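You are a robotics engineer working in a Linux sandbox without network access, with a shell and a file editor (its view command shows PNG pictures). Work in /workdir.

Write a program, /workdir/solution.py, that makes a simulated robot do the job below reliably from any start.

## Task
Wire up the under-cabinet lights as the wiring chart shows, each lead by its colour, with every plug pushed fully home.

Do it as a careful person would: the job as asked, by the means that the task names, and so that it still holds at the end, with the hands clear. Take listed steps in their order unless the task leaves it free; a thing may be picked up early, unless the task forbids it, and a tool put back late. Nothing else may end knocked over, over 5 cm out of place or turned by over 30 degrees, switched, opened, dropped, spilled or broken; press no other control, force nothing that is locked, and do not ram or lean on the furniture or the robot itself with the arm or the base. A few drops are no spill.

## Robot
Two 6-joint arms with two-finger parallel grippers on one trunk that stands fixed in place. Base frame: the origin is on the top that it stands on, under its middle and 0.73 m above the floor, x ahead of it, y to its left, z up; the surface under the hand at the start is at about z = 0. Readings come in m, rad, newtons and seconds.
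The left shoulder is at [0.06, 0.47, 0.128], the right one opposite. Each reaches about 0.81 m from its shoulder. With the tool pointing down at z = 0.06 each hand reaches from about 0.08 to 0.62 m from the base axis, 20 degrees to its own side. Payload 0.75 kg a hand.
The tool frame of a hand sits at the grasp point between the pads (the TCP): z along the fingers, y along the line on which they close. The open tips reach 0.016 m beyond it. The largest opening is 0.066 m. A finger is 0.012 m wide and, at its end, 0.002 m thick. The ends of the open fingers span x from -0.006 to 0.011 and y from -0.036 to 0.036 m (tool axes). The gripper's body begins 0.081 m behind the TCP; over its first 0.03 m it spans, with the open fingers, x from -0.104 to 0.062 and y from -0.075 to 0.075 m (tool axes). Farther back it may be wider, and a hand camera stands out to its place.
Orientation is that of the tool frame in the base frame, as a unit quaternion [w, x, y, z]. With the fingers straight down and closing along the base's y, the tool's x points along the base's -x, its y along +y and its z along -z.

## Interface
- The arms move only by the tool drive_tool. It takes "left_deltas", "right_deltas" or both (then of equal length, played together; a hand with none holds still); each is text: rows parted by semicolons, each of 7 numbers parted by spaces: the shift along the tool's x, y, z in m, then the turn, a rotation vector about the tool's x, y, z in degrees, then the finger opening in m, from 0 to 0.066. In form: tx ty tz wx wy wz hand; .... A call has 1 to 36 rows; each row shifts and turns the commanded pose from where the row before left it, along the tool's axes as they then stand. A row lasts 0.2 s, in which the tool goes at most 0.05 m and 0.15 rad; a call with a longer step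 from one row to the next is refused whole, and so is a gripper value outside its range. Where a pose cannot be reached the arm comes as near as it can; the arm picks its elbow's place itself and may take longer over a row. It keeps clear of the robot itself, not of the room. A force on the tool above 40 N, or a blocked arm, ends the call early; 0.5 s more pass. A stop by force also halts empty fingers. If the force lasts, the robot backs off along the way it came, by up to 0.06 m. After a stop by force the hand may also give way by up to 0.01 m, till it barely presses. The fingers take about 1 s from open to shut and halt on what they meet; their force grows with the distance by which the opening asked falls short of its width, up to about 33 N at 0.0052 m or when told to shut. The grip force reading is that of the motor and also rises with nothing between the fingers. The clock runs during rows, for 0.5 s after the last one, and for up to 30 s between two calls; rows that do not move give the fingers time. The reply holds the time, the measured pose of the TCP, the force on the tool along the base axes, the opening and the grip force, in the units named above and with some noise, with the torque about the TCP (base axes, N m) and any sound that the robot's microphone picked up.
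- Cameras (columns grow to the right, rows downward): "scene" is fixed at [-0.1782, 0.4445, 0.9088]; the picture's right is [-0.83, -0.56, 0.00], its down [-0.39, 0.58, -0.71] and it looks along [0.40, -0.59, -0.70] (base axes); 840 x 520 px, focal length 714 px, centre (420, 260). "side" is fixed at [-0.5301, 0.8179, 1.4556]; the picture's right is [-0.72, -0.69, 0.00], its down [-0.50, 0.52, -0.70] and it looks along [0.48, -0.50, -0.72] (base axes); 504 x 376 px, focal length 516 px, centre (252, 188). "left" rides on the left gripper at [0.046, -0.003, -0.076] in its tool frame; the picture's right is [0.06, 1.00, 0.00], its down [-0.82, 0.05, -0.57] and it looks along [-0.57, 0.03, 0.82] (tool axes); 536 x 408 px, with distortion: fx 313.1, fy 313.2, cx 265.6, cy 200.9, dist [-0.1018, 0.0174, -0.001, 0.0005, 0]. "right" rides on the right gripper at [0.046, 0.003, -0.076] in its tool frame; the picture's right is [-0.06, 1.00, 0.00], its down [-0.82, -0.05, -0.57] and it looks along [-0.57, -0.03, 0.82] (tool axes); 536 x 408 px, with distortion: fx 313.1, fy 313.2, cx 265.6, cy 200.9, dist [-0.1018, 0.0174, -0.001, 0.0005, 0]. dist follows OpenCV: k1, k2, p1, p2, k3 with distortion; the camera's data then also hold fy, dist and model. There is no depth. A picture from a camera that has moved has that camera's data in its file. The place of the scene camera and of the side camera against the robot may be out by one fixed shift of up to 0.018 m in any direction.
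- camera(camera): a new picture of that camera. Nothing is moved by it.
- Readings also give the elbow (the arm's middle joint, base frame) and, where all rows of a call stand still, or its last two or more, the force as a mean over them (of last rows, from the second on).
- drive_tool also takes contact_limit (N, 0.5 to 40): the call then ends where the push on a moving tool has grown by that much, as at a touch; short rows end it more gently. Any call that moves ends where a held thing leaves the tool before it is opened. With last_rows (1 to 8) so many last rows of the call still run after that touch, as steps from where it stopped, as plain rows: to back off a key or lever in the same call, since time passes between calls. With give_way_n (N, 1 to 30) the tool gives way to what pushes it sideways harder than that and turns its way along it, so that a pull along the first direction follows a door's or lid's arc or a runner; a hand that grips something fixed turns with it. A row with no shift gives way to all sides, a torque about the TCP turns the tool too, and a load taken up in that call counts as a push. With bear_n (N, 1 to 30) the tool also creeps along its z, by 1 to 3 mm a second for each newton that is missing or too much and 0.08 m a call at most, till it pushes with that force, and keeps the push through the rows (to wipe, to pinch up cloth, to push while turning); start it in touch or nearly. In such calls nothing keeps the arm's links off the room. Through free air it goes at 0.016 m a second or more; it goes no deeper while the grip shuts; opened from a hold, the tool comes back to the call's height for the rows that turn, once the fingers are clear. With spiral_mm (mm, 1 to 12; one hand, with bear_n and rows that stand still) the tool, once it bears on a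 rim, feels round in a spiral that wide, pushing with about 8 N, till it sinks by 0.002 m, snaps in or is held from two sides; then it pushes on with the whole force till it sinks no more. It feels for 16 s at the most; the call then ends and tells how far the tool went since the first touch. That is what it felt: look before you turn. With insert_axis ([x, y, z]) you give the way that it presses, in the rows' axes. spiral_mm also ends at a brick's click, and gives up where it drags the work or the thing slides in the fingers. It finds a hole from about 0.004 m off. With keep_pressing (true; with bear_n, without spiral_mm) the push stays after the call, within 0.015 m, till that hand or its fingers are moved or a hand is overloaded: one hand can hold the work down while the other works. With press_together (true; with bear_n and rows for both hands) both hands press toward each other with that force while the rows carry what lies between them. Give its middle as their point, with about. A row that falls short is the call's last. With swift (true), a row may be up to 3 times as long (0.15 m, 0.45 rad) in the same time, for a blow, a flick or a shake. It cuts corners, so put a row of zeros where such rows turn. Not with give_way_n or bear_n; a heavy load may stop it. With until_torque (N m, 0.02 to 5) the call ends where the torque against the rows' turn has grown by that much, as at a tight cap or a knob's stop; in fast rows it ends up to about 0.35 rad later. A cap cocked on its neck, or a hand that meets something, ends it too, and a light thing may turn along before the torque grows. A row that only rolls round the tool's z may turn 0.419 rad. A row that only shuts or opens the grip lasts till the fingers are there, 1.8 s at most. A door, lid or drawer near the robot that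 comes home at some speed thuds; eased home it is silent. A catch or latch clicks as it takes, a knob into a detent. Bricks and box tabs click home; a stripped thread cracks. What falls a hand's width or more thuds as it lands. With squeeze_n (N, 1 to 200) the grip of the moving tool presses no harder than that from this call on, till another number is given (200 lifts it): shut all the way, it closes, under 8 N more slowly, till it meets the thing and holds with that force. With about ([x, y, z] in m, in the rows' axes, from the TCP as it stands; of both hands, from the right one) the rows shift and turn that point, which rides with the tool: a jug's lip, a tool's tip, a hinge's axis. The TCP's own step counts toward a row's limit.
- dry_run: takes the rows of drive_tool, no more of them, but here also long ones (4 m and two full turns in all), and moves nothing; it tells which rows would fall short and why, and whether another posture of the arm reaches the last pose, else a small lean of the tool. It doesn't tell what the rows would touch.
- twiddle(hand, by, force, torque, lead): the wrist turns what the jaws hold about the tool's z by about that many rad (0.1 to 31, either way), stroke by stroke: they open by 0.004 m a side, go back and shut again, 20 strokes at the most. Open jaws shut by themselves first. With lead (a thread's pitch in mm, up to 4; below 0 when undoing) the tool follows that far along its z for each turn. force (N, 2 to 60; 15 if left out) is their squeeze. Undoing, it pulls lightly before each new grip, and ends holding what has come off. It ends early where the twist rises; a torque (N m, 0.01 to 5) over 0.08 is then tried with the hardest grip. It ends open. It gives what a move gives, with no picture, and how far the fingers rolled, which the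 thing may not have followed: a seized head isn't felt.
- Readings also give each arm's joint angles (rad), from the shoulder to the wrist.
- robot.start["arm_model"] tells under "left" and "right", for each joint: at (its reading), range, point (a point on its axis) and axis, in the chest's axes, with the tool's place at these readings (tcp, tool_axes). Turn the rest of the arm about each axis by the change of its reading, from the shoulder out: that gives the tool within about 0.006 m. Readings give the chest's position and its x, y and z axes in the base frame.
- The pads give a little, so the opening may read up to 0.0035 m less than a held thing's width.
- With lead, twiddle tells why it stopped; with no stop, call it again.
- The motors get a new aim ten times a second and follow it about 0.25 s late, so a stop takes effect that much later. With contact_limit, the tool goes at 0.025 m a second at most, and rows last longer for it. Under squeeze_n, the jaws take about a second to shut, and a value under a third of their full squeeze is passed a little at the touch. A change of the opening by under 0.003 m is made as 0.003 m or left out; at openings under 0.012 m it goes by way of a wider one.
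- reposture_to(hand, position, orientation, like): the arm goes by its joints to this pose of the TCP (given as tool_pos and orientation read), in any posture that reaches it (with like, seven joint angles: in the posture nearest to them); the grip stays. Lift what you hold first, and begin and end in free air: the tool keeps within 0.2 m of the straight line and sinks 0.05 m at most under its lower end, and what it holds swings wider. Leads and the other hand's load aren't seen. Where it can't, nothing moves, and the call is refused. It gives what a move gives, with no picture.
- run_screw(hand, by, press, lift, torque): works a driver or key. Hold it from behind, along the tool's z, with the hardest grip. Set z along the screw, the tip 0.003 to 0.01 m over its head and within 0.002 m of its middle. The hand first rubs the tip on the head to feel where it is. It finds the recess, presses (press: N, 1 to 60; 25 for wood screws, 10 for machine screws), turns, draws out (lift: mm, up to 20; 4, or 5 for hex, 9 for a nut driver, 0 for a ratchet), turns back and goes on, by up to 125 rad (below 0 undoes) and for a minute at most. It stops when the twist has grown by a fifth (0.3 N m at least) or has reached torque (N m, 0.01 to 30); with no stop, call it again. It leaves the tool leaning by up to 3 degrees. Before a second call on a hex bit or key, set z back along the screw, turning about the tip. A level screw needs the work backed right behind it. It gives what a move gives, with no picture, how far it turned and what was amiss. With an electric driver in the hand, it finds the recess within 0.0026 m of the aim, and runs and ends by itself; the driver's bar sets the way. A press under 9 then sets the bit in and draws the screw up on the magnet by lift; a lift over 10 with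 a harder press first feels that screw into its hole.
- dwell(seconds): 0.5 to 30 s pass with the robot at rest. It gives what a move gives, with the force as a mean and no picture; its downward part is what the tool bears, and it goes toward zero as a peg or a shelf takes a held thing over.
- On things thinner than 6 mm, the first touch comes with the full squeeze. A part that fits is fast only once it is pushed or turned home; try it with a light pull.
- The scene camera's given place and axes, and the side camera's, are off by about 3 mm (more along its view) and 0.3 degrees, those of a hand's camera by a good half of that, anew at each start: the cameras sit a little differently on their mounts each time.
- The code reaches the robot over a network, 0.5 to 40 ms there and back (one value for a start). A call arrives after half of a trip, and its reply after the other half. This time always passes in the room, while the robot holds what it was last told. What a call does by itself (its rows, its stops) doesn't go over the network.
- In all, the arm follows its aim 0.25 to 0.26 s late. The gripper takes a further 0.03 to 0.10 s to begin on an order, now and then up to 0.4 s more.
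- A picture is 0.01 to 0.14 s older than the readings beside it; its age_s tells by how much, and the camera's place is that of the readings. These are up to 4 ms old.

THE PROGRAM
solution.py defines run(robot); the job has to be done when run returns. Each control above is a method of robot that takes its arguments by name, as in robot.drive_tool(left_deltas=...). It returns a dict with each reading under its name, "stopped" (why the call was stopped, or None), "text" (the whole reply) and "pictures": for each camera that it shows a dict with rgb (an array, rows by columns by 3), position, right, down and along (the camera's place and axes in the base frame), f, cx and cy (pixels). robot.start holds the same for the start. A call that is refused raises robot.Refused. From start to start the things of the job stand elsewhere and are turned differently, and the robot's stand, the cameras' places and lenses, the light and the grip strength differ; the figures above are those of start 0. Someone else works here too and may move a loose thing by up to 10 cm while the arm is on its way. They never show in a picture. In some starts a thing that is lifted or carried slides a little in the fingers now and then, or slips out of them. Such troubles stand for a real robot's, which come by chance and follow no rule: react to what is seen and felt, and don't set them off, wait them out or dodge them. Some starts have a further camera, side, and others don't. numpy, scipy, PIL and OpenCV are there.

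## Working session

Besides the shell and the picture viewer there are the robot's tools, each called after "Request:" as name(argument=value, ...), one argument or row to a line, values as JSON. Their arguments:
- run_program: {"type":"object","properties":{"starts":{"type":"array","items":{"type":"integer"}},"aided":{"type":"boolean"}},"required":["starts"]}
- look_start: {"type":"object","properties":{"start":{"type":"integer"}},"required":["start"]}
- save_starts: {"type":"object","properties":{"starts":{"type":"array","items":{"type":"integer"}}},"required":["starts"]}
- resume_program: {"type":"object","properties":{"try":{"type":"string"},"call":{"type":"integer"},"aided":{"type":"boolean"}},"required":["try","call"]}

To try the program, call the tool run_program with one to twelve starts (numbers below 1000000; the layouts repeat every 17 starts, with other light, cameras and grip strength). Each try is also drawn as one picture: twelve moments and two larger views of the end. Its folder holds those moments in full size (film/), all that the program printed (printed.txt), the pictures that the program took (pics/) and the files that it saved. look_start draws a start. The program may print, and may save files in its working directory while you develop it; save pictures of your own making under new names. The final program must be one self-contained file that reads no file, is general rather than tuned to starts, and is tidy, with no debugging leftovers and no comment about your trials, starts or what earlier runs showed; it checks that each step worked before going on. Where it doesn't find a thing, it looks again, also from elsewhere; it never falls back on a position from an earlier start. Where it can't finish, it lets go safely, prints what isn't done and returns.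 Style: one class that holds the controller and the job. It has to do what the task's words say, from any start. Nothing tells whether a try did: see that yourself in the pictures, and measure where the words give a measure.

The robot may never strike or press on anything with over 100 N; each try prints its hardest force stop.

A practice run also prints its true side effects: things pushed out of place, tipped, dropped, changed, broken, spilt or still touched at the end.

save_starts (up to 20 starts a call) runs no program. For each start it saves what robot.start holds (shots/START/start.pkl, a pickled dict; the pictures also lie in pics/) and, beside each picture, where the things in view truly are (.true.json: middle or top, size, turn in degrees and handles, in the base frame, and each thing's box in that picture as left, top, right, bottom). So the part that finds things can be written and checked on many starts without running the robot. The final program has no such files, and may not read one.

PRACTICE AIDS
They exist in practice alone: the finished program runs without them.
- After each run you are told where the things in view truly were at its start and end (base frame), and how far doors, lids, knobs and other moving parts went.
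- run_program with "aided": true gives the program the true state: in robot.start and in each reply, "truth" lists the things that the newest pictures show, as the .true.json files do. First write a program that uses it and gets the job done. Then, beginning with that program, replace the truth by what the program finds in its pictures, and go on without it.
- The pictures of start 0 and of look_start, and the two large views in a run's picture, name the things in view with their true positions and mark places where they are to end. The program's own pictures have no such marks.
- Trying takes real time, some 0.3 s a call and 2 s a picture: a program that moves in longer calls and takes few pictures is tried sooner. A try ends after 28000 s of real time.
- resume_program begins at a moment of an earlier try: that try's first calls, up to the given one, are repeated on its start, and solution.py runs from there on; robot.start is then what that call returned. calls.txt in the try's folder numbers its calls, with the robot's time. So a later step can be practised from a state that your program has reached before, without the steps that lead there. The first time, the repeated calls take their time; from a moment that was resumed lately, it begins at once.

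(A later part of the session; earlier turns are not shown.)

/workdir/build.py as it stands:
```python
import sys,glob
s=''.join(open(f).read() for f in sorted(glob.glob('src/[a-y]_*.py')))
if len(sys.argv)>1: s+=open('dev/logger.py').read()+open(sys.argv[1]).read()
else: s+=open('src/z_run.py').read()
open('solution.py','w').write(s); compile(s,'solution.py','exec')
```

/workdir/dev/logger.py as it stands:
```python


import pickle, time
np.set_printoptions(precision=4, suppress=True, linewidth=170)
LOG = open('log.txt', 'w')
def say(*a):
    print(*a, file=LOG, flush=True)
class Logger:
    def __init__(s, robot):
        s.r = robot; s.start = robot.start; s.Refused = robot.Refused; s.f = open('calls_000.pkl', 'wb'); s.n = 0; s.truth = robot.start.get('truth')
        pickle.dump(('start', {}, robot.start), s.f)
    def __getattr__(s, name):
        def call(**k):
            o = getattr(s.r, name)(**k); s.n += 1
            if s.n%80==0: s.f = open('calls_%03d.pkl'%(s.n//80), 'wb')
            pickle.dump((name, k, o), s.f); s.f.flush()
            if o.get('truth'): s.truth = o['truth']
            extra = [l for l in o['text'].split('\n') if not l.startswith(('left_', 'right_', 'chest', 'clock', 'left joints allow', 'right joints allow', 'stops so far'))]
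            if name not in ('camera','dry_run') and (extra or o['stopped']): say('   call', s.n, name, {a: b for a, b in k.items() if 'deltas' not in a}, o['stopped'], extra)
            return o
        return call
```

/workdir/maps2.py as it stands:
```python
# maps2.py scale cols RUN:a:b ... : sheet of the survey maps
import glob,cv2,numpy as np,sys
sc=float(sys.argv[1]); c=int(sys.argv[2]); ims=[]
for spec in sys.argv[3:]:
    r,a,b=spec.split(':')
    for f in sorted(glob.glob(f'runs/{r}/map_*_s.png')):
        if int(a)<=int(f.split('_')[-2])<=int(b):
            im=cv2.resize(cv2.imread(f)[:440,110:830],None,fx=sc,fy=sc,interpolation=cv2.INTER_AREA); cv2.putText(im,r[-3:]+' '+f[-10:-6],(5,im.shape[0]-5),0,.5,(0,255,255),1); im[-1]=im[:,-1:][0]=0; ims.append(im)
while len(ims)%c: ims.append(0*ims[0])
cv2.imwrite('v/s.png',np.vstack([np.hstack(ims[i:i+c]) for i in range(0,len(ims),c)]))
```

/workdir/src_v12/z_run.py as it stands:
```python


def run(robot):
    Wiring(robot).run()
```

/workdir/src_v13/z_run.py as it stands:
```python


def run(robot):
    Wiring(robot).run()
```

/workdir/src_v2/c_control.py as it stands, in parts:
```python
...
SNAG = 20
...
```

Request:
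run_program(
  starts=[420,421,422,423,424,425,426,428,430,433,432,429],
  aided=true,
)

```text
start 420: the program ran to its end; ended at 1122 s after 854 calls; force stops 0; side effects: none; picture: runs/033_start420/film.png
truly, at the start (base frame, m): black lead middle [0.313, -0.069, 0.003]; black plug middle [0.369, -0.01, 0.006], turned -62.0 degrees; black plug middle [0.393, -0.056, 0.006], turned -61.0 degrees; white lead middle [0.28, 0.062, 0.003]; white plug middle [0.354, 0.095, 0.006], turned -85.0 degrees; white plug middle [0.359, 0.043, 0.006], turned -85.0 degrees; red lead middle [0.296, -0.423, 0.002]; red plug middle [0.409, -0.449, 0.006], turned -117.0 degrees; red plug middle [0.38, -0.493, 0.006], turned -111.0 degrees; blue lead middle [0.278, -0.254, 0.002]; blue plug middle [0.353, -0.17, 0.006], turned -55.0 degrees; blue plug middle [0.383, -0.213, 0.006], turned -55.0 degrees; yellow lead middle [0.263, -0.397, 0.003]; yellow plug middle [0.367, -0.353, 0.006], turned -81.0 degrees; yellow plug middle [0.376, -0.406, 0.006], turned -81.0 degrees; hot water header middle [0.409, 0.527, 0.026], turned -90.0 degrees
truly, at the end (base frame, m): black lead middle [0.366, 0.007, 0.018]; black plug middle [0.441, 0.045, 0.027], turned -90.0 degrees; black plug middle [0.441, -0.03, 0.026], turned -90.0 degrees; white lead middle [0.365, -0.102, 0.017]; white plug middle [0.441, -0.07, 0.026], turned -90.0 degrees; white plug middle [0.441, -0.132, 0.026], turned -90.0 degrees; red lead middle [0.352, -0.294, 0.011]; red plug middle [0.441, -0.172, 0.026], turned -90.0 degrees; red plug middle [0.441, -0.417, 0.026], turned -91.0 degrees; blue lead middle [0.334, -0.27, 0.013]; blue plug middle [0.441, -0.212, 0.026],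 turned -90.0 degrees; blue plug middle [0.441, -0.325, 0.026], turned -90.0 degrees; yellow lead middle [0.355, -0.381, 0.013]; yellow plug middle [0.441, -0.252, 0.026], turned -90.0 degrees; yellow plug middle [0.441, -0.509, 0.026], turned -91.0 degrees; blue handled valve middle [0.314, 0.3, 0.03], turned -102.0 degrees

start 421: the program ran to its end; ended at 1037 s after 772 calls; force stops 0; side effects: none; picture: runs/033_start421/film.png
truly, at the start (base frame, m): black lead middle [0.238, -0.135, 0.003]; black plug middle [0.316, -0.115, 0.006], turned -94.0 degrees; black plug middle [0.313, -0.167, 0.006], turned -94.0 degrees; white lead middle [0.326, 0.041, 0.003]; white plug middle [0.389, 0.092, 0.006], turned -70.0 degrees; white plug middle [0.407, 0.043, 0.006], turned -70.0 degrees; red lead middle [0.327, -0.572, 0.002]; red plug middle [0.41, -0.496, 0.006], turned -60.0 degrees; red plug middle [0.436, -0.541, 0.006], turned -60.0 degrees; blue lead middle [0.312, -0.207, 0.002]; blue plug middle [0.421, -0.173, 0.006], turned -88.0 degrees; blue plug middle [0.422, -0.225, 0.006], turned -88.0 degrees; yellow lead middle [0.32, -0.323, 0.002]; yellow plug middle [0.431, -0.344, 0.006], turned -114.0 degrees; yellow plug middle [0.41, -0.391, 0.006], turned -114.0 degrees; hot water header middle [0.409, 0.527, 0.026], turned -90.0 degrees
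truly, at the end (base frame, m): black lead middle [0.366, 0.007, 0.017]; black plug middle [0.441, 0.045, 0.026], turned -90.0 degrees; black plug middle [0.441, -0.03, 0.026], turned -90.0 degrees; white lead middle [0.365, -0.102, 0.018]; white plug middle [0.441, -0.07, 0.027], turned -90.0 degrees; white plug middle [0.441, -0.132, 0.026], turned -90.0 degrees; red lead middle [0.352, -0.294, 0.011]; red plug middle [0.441, -0.172, 0.026], turned -89.0 degrees; red plug middle [0.441, -0.417, 0.026], turned -90.0 degrees; blue lead middle [0.334, -0.268, 0.013]; blue plug middle [0.441, -0.212, 0.026], turned -90.0 degrees; blue plug middle [0.441, -0.325, 0.026], turned -90.0 degrees; yellow lead middle [0.356, -0.38, 0.013]; yellow plug middle [0.441, -0.252, 0.026], turned -90.0 degrees; yellow plug middle [0.441, -0.509, 0.026], turned -90.0 degrees; blue handled valve middle [0.314, 0.3, 0.03], turned -102.0 degrees

start 422: the program ran to its end; ended at 851 s after 643 calls; force stops 0; side effects: none; picture: runs/033_start422/film.png
truly, at the start (base frame, m): black lead middle [0.24, -0.097, 0.003]; black plug middle [0.321, -0.098, 0.006], turned -109.0 degrees; black plug middle [0.304, -0.147, 0.006], turned -109.0 degrees; white lead middle [0.332, -0.052, 0.003]; white plug middle [0.396, -0.002, 0.006], turned -71.0 degrees; white plug middle [0.413, -0.051, 0.006], turned -71.0 degrees; red lead middle [0.292, -0.444, 0.002]; red plug middle [0.404, -0.462, 0.006], turned -114.0 degrees; red plug middle [0.383, -0.509, 0.006], turned -115.0 degrees; blue lead middle [0.306, -0.171, 0.002]; blue plug middle [0.402, -0.107, 0.006], turned -97.0 degrees; blue plug middle [0.396, -0.158, 0.006], turned -97.0 degrees; yellow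 lead middle [0.289, -0.332, 0.002]; yellow plug middle [0.409, -0.336, 0.006], turned -93.0 degrees; yellow plug middle [0.38, -0.379, 0.006], turned -101.0 degrees; hot water header middle [0.409, 0.527, 0.026], turned -90.0 degrees
truly, at the end (base frame, m): black lead middle [0.366, 0.007, 0.018]; black plug middle [0.441, 0.045, 0.027], turned -90.0 degrees; black plug middle [0.441, -0.03, 0.026], turned -90.0 degrees; white lead middle [0.365, -0.101, 0.017]; white plug middle [0.441, -0.07, 0.026], turned -90.0 degrees; white plug middle [0.441, -0.132, 0.026], turned -90.0 degrees; red lead middle [0.352, -0.294, 0.011]; red plug middle [0.441, -0.172, 0.026], turned -89.0 degrees; red plug middle [0.441, -0.417, 0.026], turned -90.0 degrees; blue lead middle [0.345, -0.299, 0.013]; blue plug middle [0.441, -0.212, 0.026], turned -90.0 degrees; blue plug middle [0.441, -0.325, 0.026], turned -90.0 degrees; yellow lead middle [0.356, -0.38, 0.013]; yellow plug middle [0.441, -0.252, 0.026], turned -89.0 degrees; yellow plug middle [0.441, -0.509, 0.026], turned -90.0 degrees; blue handled valve middle [0.314, 0.3, 0.03], turned -102.0 degrees

start 423: the program ran to its end; ended at 1288 s after 914 calls; force stops 0; side effects: none; picture: runs/033_start423/film.png
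truly, at the start (base frame, m): black lead middle [0.318, -0.082, 0.003]; black plug middle [0.399, -0.08, 0.006], turned -108.0 degrees; black plug middle [0.384, -0.13, 0.006], turned -107.0 degrees; white lead middle [0.214, -0.01, 0.003]; white plug middle [0.281, 0.035, 0.006], turned -75.0 degrees; white plug middle [0.294, -0.015, 0.006], turned -75.0 degrees; red lead middle [0.321, -0.416, 0.003]; red plug middle [0.429, -0.441, 0.006], turned -119.0 degrees; red plug middle [0.408, -0.491, 0.006], turned -115.0 degrees; blue lead middle [0.325, -0.135, 0.003]; blue plug middle [0.428, -0.179, 0.006], turned -127.0 degrees; blue plug middle [0.397, -0.221, 0.006], turned -127.0 degrees; yellow lead middle [0.268, -0.399, 0.005]; yellow plug middle [0.353, -0.323, 0.006], turned -60.0 degrees; yellow plug middle [0.376, -0.373, 0.006], turned -63.0 degrees; hot water header middle [0.409, 0.527, 0.026], turned -90.0 degrees
truly, at the end (base frame, m): black lead middle [0.366, 0.007, 0.016]; black plug middle [0.441, 0.045, 0.026], turned -90.0 degrees; black plug middle [0.441, -0.03, 0.026], turned -90.0 degrees; white lead middle [0.366, -0.101, 0.016]; white plug middle [0.441, -0.07, 0.026], turned -90.0 degrees; white plug middle [0.441, -0.132, 0.026], turned -90.0 degrees; red lead middle [0.352, -0.294, 0.014]; red plug middle [0.441, -0.417, 0.026], turned 89.0 degrees; red plug middle [0.441, -0.172, 0.026], turned 90.0 degrees; blue lead middle [0.334, -0.27, 0.013]; blue plug middle [0.441, -0.212, 0.026], turned -90.0 degrees; blue plug middle [0.441, -0.325, 0.026], turned -90.0 degrees; yellow lead middle [0.356, -0.378, 0.013]; yellow plug middle [0.441, -0.252, 0.026], turned -89.0 degrees; yellow plug middle [0.441, -0.509, 0.026],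 turned -91.0 degrees; blue handled valve middle [0.389, 0.298, 0.03], turned -86.0 degrees

start 424: the program ran to its end; ended at 966 s after 739 calls; force stops 0; side effects: none; picture: runs/033_start424/film.png
truly, at the start (base frame, m): black lead middle [0.236, -0.141, 0.003]; black plug middle [0.313, -0.117, 0.006], turned -91.0 degrees; black plug middle [0.312, -0.169, 0.006], turned -91.0 degrees; white lead middle [0.254, 0.018, 0.003]; white plug middle [0.333, 0.038, 0.006], turned -94.0 degrees; white plug middle [0.329, -0.014, 0.006], turned -94.0 degrees; red lead middle [0.322, -0.436, 0.002]; red plug middle [0.432, -0.411, 0.006], turned -90.0 degrees; red plug middle [0.432, -0.463, 0.006], turned -90.0 degrees; blue lead middle [0.306, -0.132, 0.006]; blue plug middle [0.415, -0.16, 0.006], turned -123.0 degrees; blue plug middle [0.386, -0.204, 0.006], turned -123.0 degrees; yellow lead middle [0.266, -0.273, 0.002]; yellow plug middle [0.377, -0.26, 0.006], turned -96.0 degrees; yellow plug middle [0.371, -0.311, 0.006], turned -96.0 degrees; copper hammer arrester middle [0.465, 0.349, 0.05], turned -90.0 degrees
truly, at the end (base frame, m): black lead middle [0.367, 0.056, 0.014]; black plug middle [0.441, 0.095, 0.026], turned -90.0 degrees; black plug middle [0.441, 0.02, 0.026], turned -90.0 degrees; white lead middle [0.365, -0.051, 0.017]; white plug middle [0.441, -0.02, 0.026], turned -90.0 degrees; white plug middle [0.441, -0.082, 0.026], turned -90.0 degrees; red lead middle [0.352, -0.244, 0.011]; red plug middle [0.441, -0.122, 0.026], turned -89.0 degrees; red plug middle [0.441, -0.367, 0.026], turned -90.0 degrees; blue lead middle [0.336, -0.229, 0.015]; blue plug middle [0.441, -0.162, 0.026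], turned -90.0 degrees; blue plug middle [0.441, -0.275, 0.026], turned -90.0 degrees; yellow lead middle [0.356, -0.33, 0.013]; yellow plug middle [0.441, -0.202, 0.026], turned -90.0 degrees; yellow plug middle [0.441, -0.459, 0.026], turned -90.0 degrees; blue handled valve middle [0.314, 0.35, 0.03], turned -102.0 degrees

start 425: the program ran to its end; ended at 1006 s after 740 calls; force stops 0; side effects: none; picture: runs/033_start425/film.png
truly, at the start (base frame, m): black lead middle [0.325, -0.023, 0.003]; black plug middle [0.41, -0.026, 0.006], turned -127.0 degrees; black plug middle [0.379, -0.068, 0.006], turned -127.0 degrees; white lead middle [0.236, 0.062, 0.003]; white plug middle [0.317, 0.058, 0.006], turned -112.0 degrees; white plug middle [0.298, 0.01, 0.006], turned -112.0 degrees; red lead middle [0.261, -0.553, 0.002]; red plug middle [0.355, -0.49, 0.006], turned -69.0 degrees; red plug middle [0.373, -0.538, 0.006], turned -69.0 degrees; blue lead middle [0.3, -0.232, 0.002]; blue plug middle [0.4, -0.191, 0.006], turned -74.0 degrees; blue plug middle [0.414, -0.241, 0.006], turned -74.0 degrees; yellow lead middle [0.209, -0.288, 0.002]; yellow plug middle [0.321, -0.278, 0.006], turned -98.0 degrees; yellow plug middle [0.314, -0.33, 0.006], turned -98.0 degrees; hot water header middle [0.409, 0.527, 0.026], turned -90.0 degrees
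truly, at the end (base frame, m): black lead middle [0.371, -0.011, 0.017]; black plug middle [0.441, 0.045, 0.026], turned -90.0 degrees; black plug middle [0.441, -0.03, 0.026], turned -90.0 degrees; white lead middle [0.365, -0.102, 0.016]; white plug middle [0.441, -0.07, 0.026], turned -90.0 degrees; white plug middle [0.441, -0.132, 0.026], turned -90.0 degrees; red lead middle [0.352, -0.294, 0.011]; red plug middle [0.441, -0.172, 0.026], turned -89.0 degrees; red plug middle [0.441, -0.417, 0.026], turned -90.0 degrees; blue lead middle [0.335, -0.26, 0.013]; blue plug middle [0.441, -0.212, 0.026], turned -90.0 degrees; blue plug middle [0.441, -0.325, 0.026], turned -90.0 degrees; yellow lead middle [0.355, -0.38, 0.012]; yellow plug middle [0.441, -0.252, 0.026], turned -89.0 degrees; yellow plug middle [0.441, -0.509, 0.026], turned -90.0 degrees; blue handled valve middle [0.314, 0.3, 0.03], turned -102.0 degrees

start 426: the program ran to its end; ended at 933 s after 690 calls; force stops 0; side effects: none; picture: runs/033_start426/film.png
truly, at the start (base frame, m): black lead middle [0.25, -0.155, 0.003]; black plug middle [0.298, -0.09, 0.006], turned -55.0 degrees; black plug middle [0.328, -0.133, 0.006], turned -55.0 degrees; white lead middle [0.301, 0.067, 0.003]; white plug middle [0.381, 0.06, 0.006], turned -114.0 degrees; white plug middle [0.36, 0.012, 0.006], turned -114.0 degrees; red lead middle [0.285, -0.456, 0.002]; red plug middle [0.389, -0.412, 0.006], turned -80.0 degrees; red plug middle [0.398, -0.463, 0.006], turned -80.0 degrees; blue lead middle [0.309, -0.111, 0.005]; blue plug middle [0.418, -0.083, 0.006], turned -93.0 degrees; blue plug middle [0.415, -0.135, 0.006], turned -93.0 degrees; yellow lead middle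 [0.215, -0.306, 0.002]; yellow plug middle [0.326, -0.325, 0.006], turned -113.0 degrees; yellow plug middle [0.305, -0.373, 0.006], turned -113.0 degrees; hot water header middle [0.409, 0.527, 0.026], turned -90.0 degrees
truly, at the end (base frame, m): black lead middle [0.367, 0.006, 0.014]; black plug middle [0.441, 0.045, 0.026], turned -90.0 degrees; black plug middle [0.441, -0.03, 0.026], turned -90.0 degrees; white lead middle [0.365, -0.102, 0.017]; white plug middle [0.441, -0.07, 0.026], turned -90.0 degrees; white plug middle [0.441, -0.132, 0.026], turned -90.0 degrees; red lead middle [0.352, -0.294, 0.012]; red plug middle [0.441, -0.172, 0.026], turned -89.0 degrees; red plug middle [0.441, -0.417, 0.026], turned -90.0 degrees; blue lead middle [0.335, -0.272, 0.013]; blue plug middle [0.441, -0.212, 0.026], turned -90.0 degrees; blue plug middle [0.441, -0.325, 0.026], turned -90.0 degrees; yellow lead middle [0.355, -0.38, 0.013]; yellow plug middle [0.441, -0.252, 0.026], turned -90.0 degrees; yellow plug middle [0.441, -0.509, 0.026], turned -90.0 degrees; blue handled valve middle [0.389, 0.298, 0.03], turned -86.0 degrees

start 428: the program ran to its end; ended at 1154 s after 875 calls; force stops 0; side effects: none; picture: runs/033_start428/film.png
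truly, at the start (base frame, m): black lead middle [0.325, 0.018, 0.003]; black plug middle [0.401, 0.045, 0.006], turned -89.0 degrees; black plug middle [0.402, -0.007, 0.006], turned -89.0 degrees; white lead middle [0.347, 0.132, 0.003]; white plug middle [0.427, 0.145, 0.006], turned -99.0 degrees; white plug middle [0.418, 0.094, 0.006], turned -99.0 degrees; red lead middle [0.294, -0.458, 0.002]; red plug middle [0.405, -0.438, 0.006], turned -93.0 degrees; red plug middle [0.403, -0.49, 0.006], turned -93.0 degrees; blue lead middle [0.279, -0.25, 0.002]; blue plug middle [0.355, -0.167, 0.006], turned -56.0 degrees; blue plug middle [0.384, -0.21, 0.006], turned -56.0 degrees; yellow lead middle [0.287, -0.351, 0.002]; yellow plug middle [0.371, -0.276, 0.006], turned -62.0 degrees; yellow plug middle [0.396, -0.321, 0.006], turned -62.0 degrees; copper hammer arrester middle [0.465, 0.349, 0.05], turned -90.0 degrees
truly, at the end (base frame, m): black lead middle [0.366, 0.058, 0.018]; black plug middle [0.441, 0.095, 0.026], turned -90.0 degrees; black plug middle [0.441, 0.02, 0.026], turned -90.0 degrees; white lead middle [0.365, -0.051, 0.018]; white plug middle [0.441, -0.02, 0.026], turned -90.0 degrees; white plug middle [0.441, -0.082, 0.026], turned -90.0 degrees; red lead middle [0.352, -0.245, 0.012]; red plug middle [0.441, -0.122, 0.026], turned -89.0 degrees; red plug middle [0.441, -0.367, 0.026], turned -91.0 degrees; blue lead middle [0.334, -0.22, 0.012]; blue plug middle [0.441, -0.162, 0.026], turned -90.0 degrees; blue plug middle [0.441, -0.275, 0.026], turned -90.0 degrees; yellow lead middle [0.381, -0.321, 0.017]; yellow plug middle [0.441, -0.202, 0.026], turned 176.0 degrees; yellow plug middle [0.441, -0.459, 0.026], turned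 -91.0 degrees; blue handled valve middle [0.314, 0.35, 0.03], turned -102.0 degrees

start 430: the program ran to its end; ended at 880 s after 671 calls; force stops 0; side effects: none; picture: runs/033_start430/film.png
truly, at the start (base frame, m): black lead middle [0.274, -0.059, 0.003]; black plug middle [0.349, -0.088, 0.006], turned -130.0 degrees; black plug middle [0.316, -0.128, 0.006], turned -130.0 degrees; white lead middle [0.303, 0.092, 0.003]; white plug middle [0.381, 0.115, 0.006], turned -92.0 degrees; white plug middle [0.379, 0.063, 0.006], turned -92.0 degrees; red lead middle [0.278, -0.453, 0.002]; red plug middle [0.386, -0.42, 0.006], turned -86.0 degrees; red plug middle [0.389, -0.472, 0.006], turned -86.0 degrees; blue lead middle [0.269, -0.163, 0.002]; blue plug middle [0.379, -0.186, 0.006], turned -115.0 degrees; blue plug middle [0.357, -0.233, 0.006], turned -115.0 degrees; yellow lead middle [0.301, -0.321, 0.002]; yellow plug middle [0.406, -0.279, 0.006], turned -81.0 degrees; yellow plug middle [0.413, -0.33, 0.006], turned -81.0 degrees; hot water header middle [0.409, 0.527, 0.026], turned -90.0 degrees
truly, at the end (base frame, m): black lead middle [0.366, 0.007, 0.016]; black plug middle [0.441, 0.045, 0.026], turned -90.0 degrees; black plug middle [0.441, -0.03, 0.026], turned -90.0 degrees; white lead middle [0.366, -0.102, 0.014]; white plug middle [0.441, -0.07, 0.026], turned -90.0 degrees; white plug middle [0.441, -0.132, 0.026], turned -90.0 degrees; red lead middle [0.352, -0.294, 0.011]; red plug middle [0.441, -0.172, 0.026], turned -89.0 degrees; red plug middle [0.441, -0.417, 0.026], turned -90.0 degrees; blue lead middle [0.334, -0.27, 0.012]; blue plug middle [0.441, -0.212, 0.026], turned -90.0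 degrees; blue plug middle [0.441, -0.325, 0.026], turned -90.0 degrees; yellow lead middle [0.355, -0.38, 0.013]; yellow plug middle [0.441, -0.252, 0.026], turned -89.0 degrees; yellow plug middle [0.441, -0.509, 0.026], turned -90.0 degrees; blue handled valve middle [0.239, 0.298, 0.03], turned -82.0 degrees

start 433: the program ran to its end; ended at 892 s after 661 calls; force stops 0; side effects: none; picture: runs/033_start433/film.png
truly, at the start (base frame, m): black lead middle [0.292, -0.007, 0.003]; black plug middle [0.37, -0.03, 0.006], turned -125.0 degrees; black plug middle [0.34, -0.072, 0.006], turned -125.0 degrees; white lead middle [0.344, 0.089, 0.003]; white plug middle [0.425, 0.09, 0.006], turned -108.0 degrees; white plug middle [0.409, 0.04, 0.006], turned -108.0 degrees; red lead middle [0.304, -0.429, 0.002]; red plug middle [0.407, -0.475, 0.006], turned -128.0 degrees; red plug middle [0.376, -0.517, 0.006], turned -128.0 degrees; blue lead middle [0.276, -0.163, 0.002]; blue plug middle [0.388, -0.152, 0.006], turned -98.0 degrees; blue plug middle [0.381, -0.203, 0.006], turned -98.0 degrees; yellow lead middle [0.314, -0.245, 0.002]; yellow plug middle [0.426, -0.25, 0.006], turned -106.0 degrees; yellow plug middle [0.412, -0.3, 0.006], turned -106.0 degrees; hot water header middle [0.409, 0.527, 0.026], turned -90.0 degrees
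truly, at the end (base frame, m): black lead middle [0.366, 0.007, 0.018]; black plug middle [0.441, 0.045, 0.026], turned -90.0 degrees; black plug middle [0.441, -0.03, 0.026], turned -90.0 degrees; white lead middle [0.366, -0.103, 0.014]; white plug middle [0.441, -0.07, 0.026], turned -90.0 degrees; white plug middle [0.441, -0.132, 0.026], turned -90.0 degrees; red lead middle [0.352, -0.294, 0.011]; red plug middle [0.441, -0.172, 0.026], turned -90.0 degrees; red plug middle [0.441, -0.417, 0.026], turned -90.0 degrees; blue lead middle [0.334, -0.27, 0.012]; blue plug middle [0.441, -0.212, 0.026], turned -90.0 degrees; blue plug middle [0.441, -0.325, 0.026], turned -90.0 degrees; yellow lead middle [0.355, -0.38, 0.013]; yellow plug middle [0.441, -0.252, 0.026], turned -90.0 degrees; yellow plug middle [0.441, -0.509, 0.026], turned -91.0 degrees; blue handled valve middle [0.314, 0.3, 0.03], turned -102.0 degrees

start 432: the program ran to its end; ended at 953 s after 705 calls; force stops 0; side effects: none; picture: runs/033_start432/film.png
truly, at the start (base frame, m): black lead middle [0.244, -0.17, 0.003]; black plug middle [0.324, -0.155, 0.006], turned -98.0 degrees; black plug middle [0.316, -0.207, 0.006], turned -98.0 degrees; white lead middle [0.315, -0.066, 0.003]; white plug middle [0.387, -0.029, 0.006], turned -82.0 degrees; white plug middle [0.394, -0.081, 0.006], turned -82.0 degrees; red lead middle [0.296, -0.478, 0.002]; red plug middle [0.391, -0.417, 0.006], turned -71.0 degrees; red plug middle [0.408, -0.467, 0.006], turned -71.0 degrees; blue lead middle [0.318, -0.183, 0.004]; blue plug middle [0.416, -0.137, 0.006], turned -74.0 degrees; blue plug middle [0.43, -0.187, 0.006], turned -74.0 degrees; yellow lead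 middle [0.301, -0.321, 0.002]; yellow plug middle [0.413, -0.315, 0.006], turned -100.0 degrees; yellow plug middle [0.404, -0.366, 0.006], turned -100.0 degrees; hot water header middle [0.409, 0.527, 0.026], turned -90.0 degrees
truly, at the end (base frame, m): black lead middle [0.366, 0.007, 0.017]; black plug middle [0.441, 0.045, 0.026], turned -90.0 degrees; black plug middle [0.441, -0.03, 0.026], turned -90.0 degrees; white lead middle [0.365, -0.101, 0.016]; white plug middle [0.441, -0.07, 0.026], turned -90.0 degrees; white plug middle [0.441, -0.132, 0.026], turned -90.0 degrees; red lead middle [0.352, -0.294, 0.011]; red plug middle [0.441, -0.172, 0.026], turned -89.0 degrees; red plug middle [0.441, -0.417, 0.026], turned -90.0 degrees; blue lead middle [0.335, -0.265, 0.013]; blue plug middle [0.441, -0.212, 0.026], turned -90.0 degrees; blue plug middle [0.441, -0.325, 0.026], turned -90.0 degrees; yellow lead middle [0.355, -0.38, 0.012]; yellow plug middle [0.441, -0.252, 0.026], turned -89.0 degrees; yellow plug middle [0.441, -0.509, 0.026], turned -90.0 degrees; blue handled valve middle [0.314, 0.3, 0.03], turned -102.0 degrees

start 429: the program ran to its end; ended at 839 s after 637 calls; force stops 0; side effects: none; picture: runs/033_start429/film.png
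truly, at the start (base frame, m): black lead middle [0.316, -0.098, 0.003]; black plug middle [0.392, -0.069, 0.006], turned -88.0 degrees; black plug middle [0.394, -0.121, 0.006], turned -88.0 degrees; white lead middle [0.345, -0.009, 0.003]; white plug middle [0.423, 0.013, 0.006], turned -93.0 degrees; white plug middle [0.421, -0.039, 0.006], turned -93.0 degrees; red lead middle [0.319, -0.572, 0.002]; red plug middle [0.394, -0.488, 0.006], turned -55.0 degrees; red plug middle [0.424, -0.53, 0.006], turned -55.0 degrees; blue lead middle [0.257, -0.232, 0.002]; blue plug middle [0.364, -0.214, 0.006], turned -86.0 degrees; blue plug middle [0.367, -0.266, 0.006], turned -86.0 degrees; yellow lead middle [0.195, -0.322, 0.002]; yellow plug middle [0.296, -0.273, 0.006], turned -77.0 degrees; yellow plug middle [0.307, -0.324, 0.006], turned -77.0 degrees; hot water header middle [0.409, 0.527, 0.026], turned -90.0 degrees
truly, at the end (base frame, m): black lead middle [0.366, 0.007, 0.017]; black plug middle [0.441, 0.045, 0.026], turned -90.0 degrees; black plug middle [0.441, -0.03, 0.026], turned -90.0 degrees; white lead middle [0.365, -0.101, 0.017]; white plug middle [0.441, -0.07, 0.026], turned -90.0 degrees; white plug middle [0.441, -0.132, 0.026], turned -90.0 degrees; red lead middle [0.352, -0.294, 0.011]; red plug middle [0.441, -0.172, 0.026], turned -89.0 degrees; red plug middle [0.441, -0.417, 0.026], turned -90.0 degrees; blue lead middle [0.335, -0.26, 0.013]; blue plug middle [0.441, -0.212, 0.026], turned -90.0 degrees; blue plug middle [0.441, -0.325, 0.026], turned -90.0 degrees; yellow lead middle [0.355, -0.38, 0.012]; yellow plug middle [0.441, -0.252, 0.026], turned -90.0 degrees; yellow plug middle [0.441, -0.509, 0.026], turned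 -90.0 degrees; blue handled valve middle [0.314, 0.3, 0.03], turned -102.0 degrees
```

```bash
cd /workdir; cat > st.sh <<'EOF'
#!/bin/bash
for d in runs/$1_*; do echo "== $d: $(grep -c DRAW $d/log.txt) draws; $(grep END $d/log.txt)"; grep -E "FAULT [a-z]|TROUBLE|SNAG|PRESS|PULL|OVER .* True" $d/log.txt | sed 's/stopped in row.*/STOP/' | cut -c1-90 | tr '\n' ';'; echo; grep -E "DRAW (white|black)|CHOOSE (white|black)" $d/log.txt | awk '{ if ($2=="DRAW") printf "D:%s ", $3; else printf "%s%s%s ", substr($3,1,1),$4,substr($6,1,1) }'; echo; done
EOF
chmod +x st.sh; ./st.sh 033; grep -E "CHOOSE|DRAW|PLAN" runs/033_start423/log.txt | head -14 | cut -c1-150;  grep -E "CHOOSE|DRAW|PLAN|lying" runs/033_start428/log.txt | grep -A4 -E "CHOOSE yellow" | cut -c1-170; python3 maps2.py 0.45 4 033_start423:0:420 033_start428:100:420
```

```text
== runs/033_start420: 6 draws; END 10 10 calls 854 clock 1121.6 cpu 138

w(-93,275,6)i D:black w(-95,275,6)i w(-95,236,63)o b(-184,187,6)i b(-158,298,87)o 
== runs/033_start421: 5 draws; END 10 10 calls 772 clock 1037.1 cpu 129

D:black w(-47,275,21)i w(-86,229,57)o b(-200,217,3)o D:black b(-100,224,12)i b(-89,300,51)o 
== runs/033_start422: 3 draws; END 10 10 calls 643 clock 851.2 cpu 110
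353 OVER blue True 0.215;
w(-41,180,18)i D:black w(-40,180,18)i w(-59,213,39)o b(-173,241,9)i b(-145,328,84)o 
== runs/033_start423: 6 draws; END 10 10 calls 914 clock 1288.3 cpu 186

D:black w(-159,217,15)i w(-115,219,66)o b(-100,329,12)i b(-106,338,69)o 
== runs/033_start424: 5 draws; END 10 10 calls 739 clock 965.6 cpu 122
215 OVER red True 0.509;403 OVER blue True 0.690;
D:black w(-124,168,-6)i w(-86,226,57)o b(-220,169,-15)o D:black b(-94,234,6)i b(-97,284,33)o 
== runs/033_start425: 4 draws; END 10 10 calls 740 clock 1005.5 cpu 126
384 OVER blue True 0.155;
w(-156,243,-18)i D:black w(-157,249,-15)i w(-92,232,63)o b(-205,176,-9)i b(-165,274,81)o 
== runs/033_start426: 3 draws; END 10 10 calls 690 clock 932.9 cpu 139

w(-94,244,-24)i D:black w(-94,244,-24)i D:black w(-94,244,-24)i w(-77,226,54)o b(-183,192,6)i b(-122,281,51)o 
== runs/033_start428: 7 draws; END 10 10 calls 875 clock 1154.4 cpu 143
494 OVER blue True 0.139;
w(-34,276,-9)i D:black w(-34,276,-9)i D:white w(-98,88,0)i w(-60,178,30)o b(-128,199,-21)i b(-58,278,27)o 
== runs/033_start429: 3 draws; END 10 10 calls 637 clock 838.5 cpu 108
312 OVER blue True 0.190;443 OVER white True 0.068;
w(-34,193,-3)i D:black w(-34,193,-3)i w(-55,205,36)o b(-182,191,6)i b(-126,296,72)o 
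== runs/033_start430: 3 draws; END 10 10 calls 671 clock 879.8 cpu 118
325 OVER blue True 0.205;
w(-75,295,0)i D:black w(-75,295,-3)i w(-139,268,84)o b(-137,210,3)i b(-53,275,24)o 
== runs/033_start432: 4 draws; END 10 10 calls 705 clock 952.6 cpu 130

D:black w(-60,151,9)i w(-61,198,39)o b(-117,240,6)i b(-104,316,60)o 
== runs/033_start433: 3 draws; END 10 10 calls 661 clock 892.4 cpu 120
319 OVER blue True 0.229;503 PRESS splitter in;
w(-45,272,-18)i D:black w(-44,272,-18)i w(-95,279,75)o b(-110,196,-21)i b(-40,263,12)o 
17 CHOOSE red (-24,-209,-27) splitter A
27 DRAW yellow (-101,-91,30) cable 243 ideal 191 [-247.6 -169.0 16.0] -> [-390.4 9.1 16.0] right tilt 0 [3.7 0.0 10.0] cost 0.0 crowd 0.0
93 CHOOSE red (-120,-160,-33) splitter A
96 DRAW blue (-26,53,-36) cable 243 ideal 191 [-191.8 138.2 17.7] -> [-385.0 60.7 17.7] right tilt 15 [0.7 0.0 11.7] cost 0.5 crowd 0.0
164 CHOOSE red (-120,-160,-33) splitter A
167 DRAW black (-51,137,39) cable 179 ideal 129 [-140.9 50.0 17.7] -> [-223.0 340.7 17.7] right tilt 15 [0.7 0.0 11.7] cost 0.5 crowd 0.0
234 CHOOSE red (-120,-160,-33) splitter A
236 PLAN red (-120,-161,-33) right tilt 25 [-2.7 0.0 16.6] cost 12.7 crowd 12.5 78/82 80/85 78/80 82/89 77/79
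239 DRAW red (-120,-161,-33) cable 243 ideal 191 [-240.9 -37.8 16.0] -> [-319.0 -56.3 16.0] right tilt 0 [3.7 0.0 10.0] cost 0.4 crowd 0.4
290 CHOOSE red (-125,-90,-15) range light
297 DRAW yellow (-200,-68,9) cable 243 ideal 191 [-346.9 -87.8 15.8] -> [-403.8 -41.6 15.8] right tilt -15 [6.4 0.0 9.8] cost 0.7 crowd 0.2
357 CHOOSE red (-128,-77,-3) range light
359 PLAN red (-129,-77,-3) right tilt 20 [3.2 0.0 12.9] cost 1.0 crowd 0.6 20/1 31/10 12/0 42/20 5/0
361 PLAN red (-128,-77,-4) right tilt 20 [3.2 0.0 12.9] cost 1.0 crowd 0.6 20/1 31/10 12/0 42/20 5/0
208 CHOOSE yellow (-180,38,0) pantry light
216 DRAW yellow (-219,78,-9) cable 243 ideal 191 [-376.1 32.8 16.0] -> [-303.4 116.6 16.0] right tilt 0 [-3.4 -1.6 10.0] cost 0.6 crowd 0.0
268 CHOOSE yellow (-110,119,3) pantry light
273 DRAW yellow (-145,162,-6) cable 243 ideal 191 [-307.3 116.3 16.0] -> [-287.0 123.7 16.0] right tilt 0 [3.7 0.0 10.0] cost 0.0 crowd 0.0
323 CHOOSE yellow (-103,99,3) pantry light
325 PLAN yellow (-103,100,3) right tilt 20 [-2.8 0.0 12.9] cost 0.2 crowd 0.0 0/0 0/0 0/0 0/0 0/0
327   lying (-102,99,3) z 6.0 [0.6 -0.6 -0.0] [-0.6 1.1 0.2] sh 1.00 sup 150 | [0.6 -0.6 -0.0] [-0.6 1.1 0.2] sh 1.00 sup 150 | [0.5 -0.6 0.1] [-0.7 1.2 0.1] sh 1.00 sup 
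327 PLAN yellow (-102,99,3) right tilt 20 [-2.8 0.0 12.9] cost 0.2 crowd 0.0 0/0 0/0 0/0 0/0 0/0
329   lying (-102,99,3) z 5.8 [0.4 -0.1 -0.2] [-0.0 -0.2 0.1] sh 1.00 sup 148
379 CHOOSE yellow (-91,37,78) splitter C
381 PLAN yellow (-92,36,78) right tilt 25 [-10.0 0.0 13.1] cost 3.8 crowd 3.5 19/25 9/24 30/27 2/27 38/25
384 DRAW yellow (-92,36,78) cable 111 ideal 60 [-105.5 -25.8 16.0] -> [-240.1 -143.4 16.0] right tilt 0 [3.7 0.0 10.0] cost 0.0 crowd 0.0
428 CHOOSE yellow (-211,-140,75) splitter C
430 PLAN yellow (-210,-137,75) right tilt 25 [-4.0 0.0 13.1] cost 0.0 crowd 0.0 0/0 0/0 0/0 0/0 0/0
432   lying (-211,-138,74) z 9.7 [1.0 0.9 1.5] [3.3 6.1 -1.0] sh 0.93 sup 134 | [1.0 0.9 1.4] [3.3 5.8 -1.0] sh 0.93 sup 134 | [-0.9 0.9 3.7] [-0.0 9.6 -1.4] sh 0.99 sup 
432 PLAN yellow (-211,-138,74) right tilt 25 [-4.0 0.0 13.1] cost 0.0 crowd 0.0 0/0 0/0 0/0 0/0 0/0
434   lying (-211,-138,74) z 8.9 [0.4 -0.4 -0.7] [-0.0 -2.0 -0.0] sh 1.00 sup 140
```

View /workdir/v/s.png

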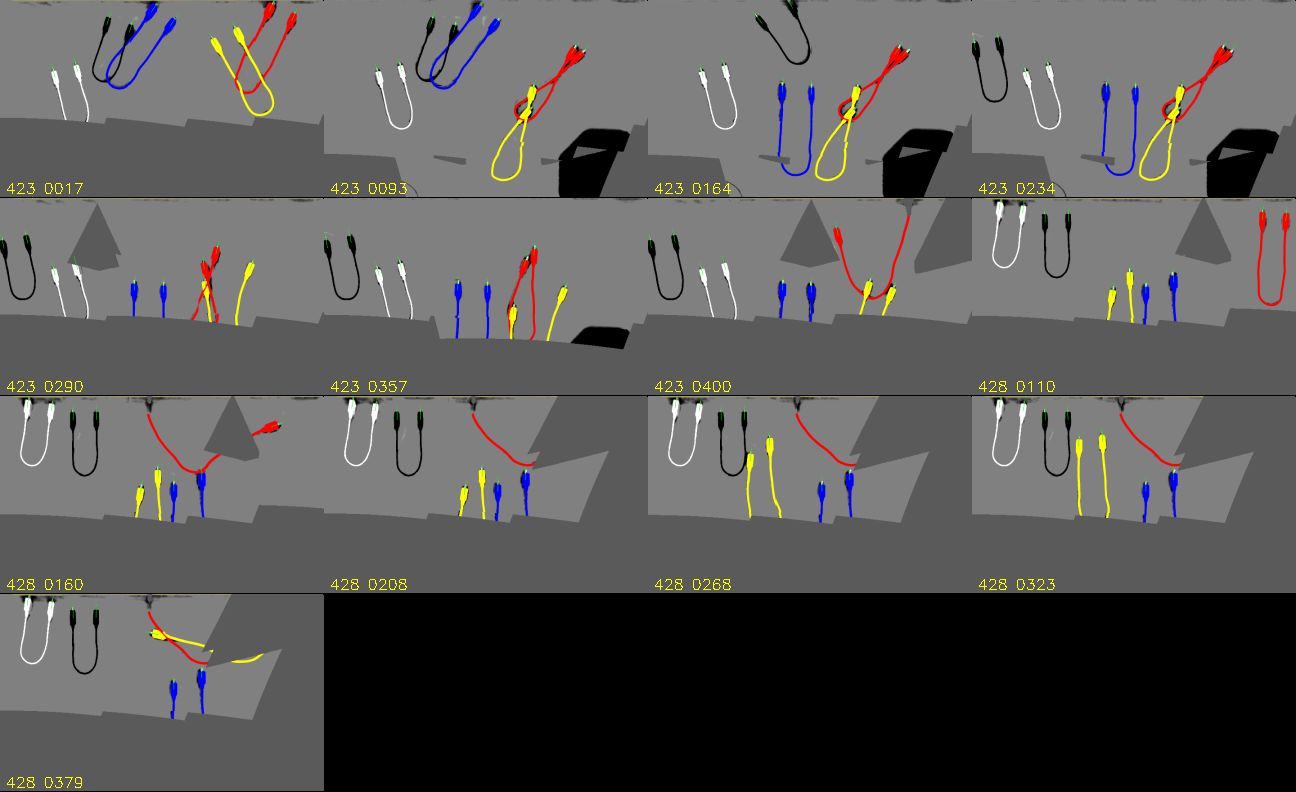

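```bash
cd /workdir; rm -f runs/02[0-8]_*/calls_*.pkl runs/01[0-8]_*/calls_*.pkl; python3 build.py dev/faults.py; df -h . | tail -1
```

```text
/dev/vda        252G   20G   62G  25% /
```

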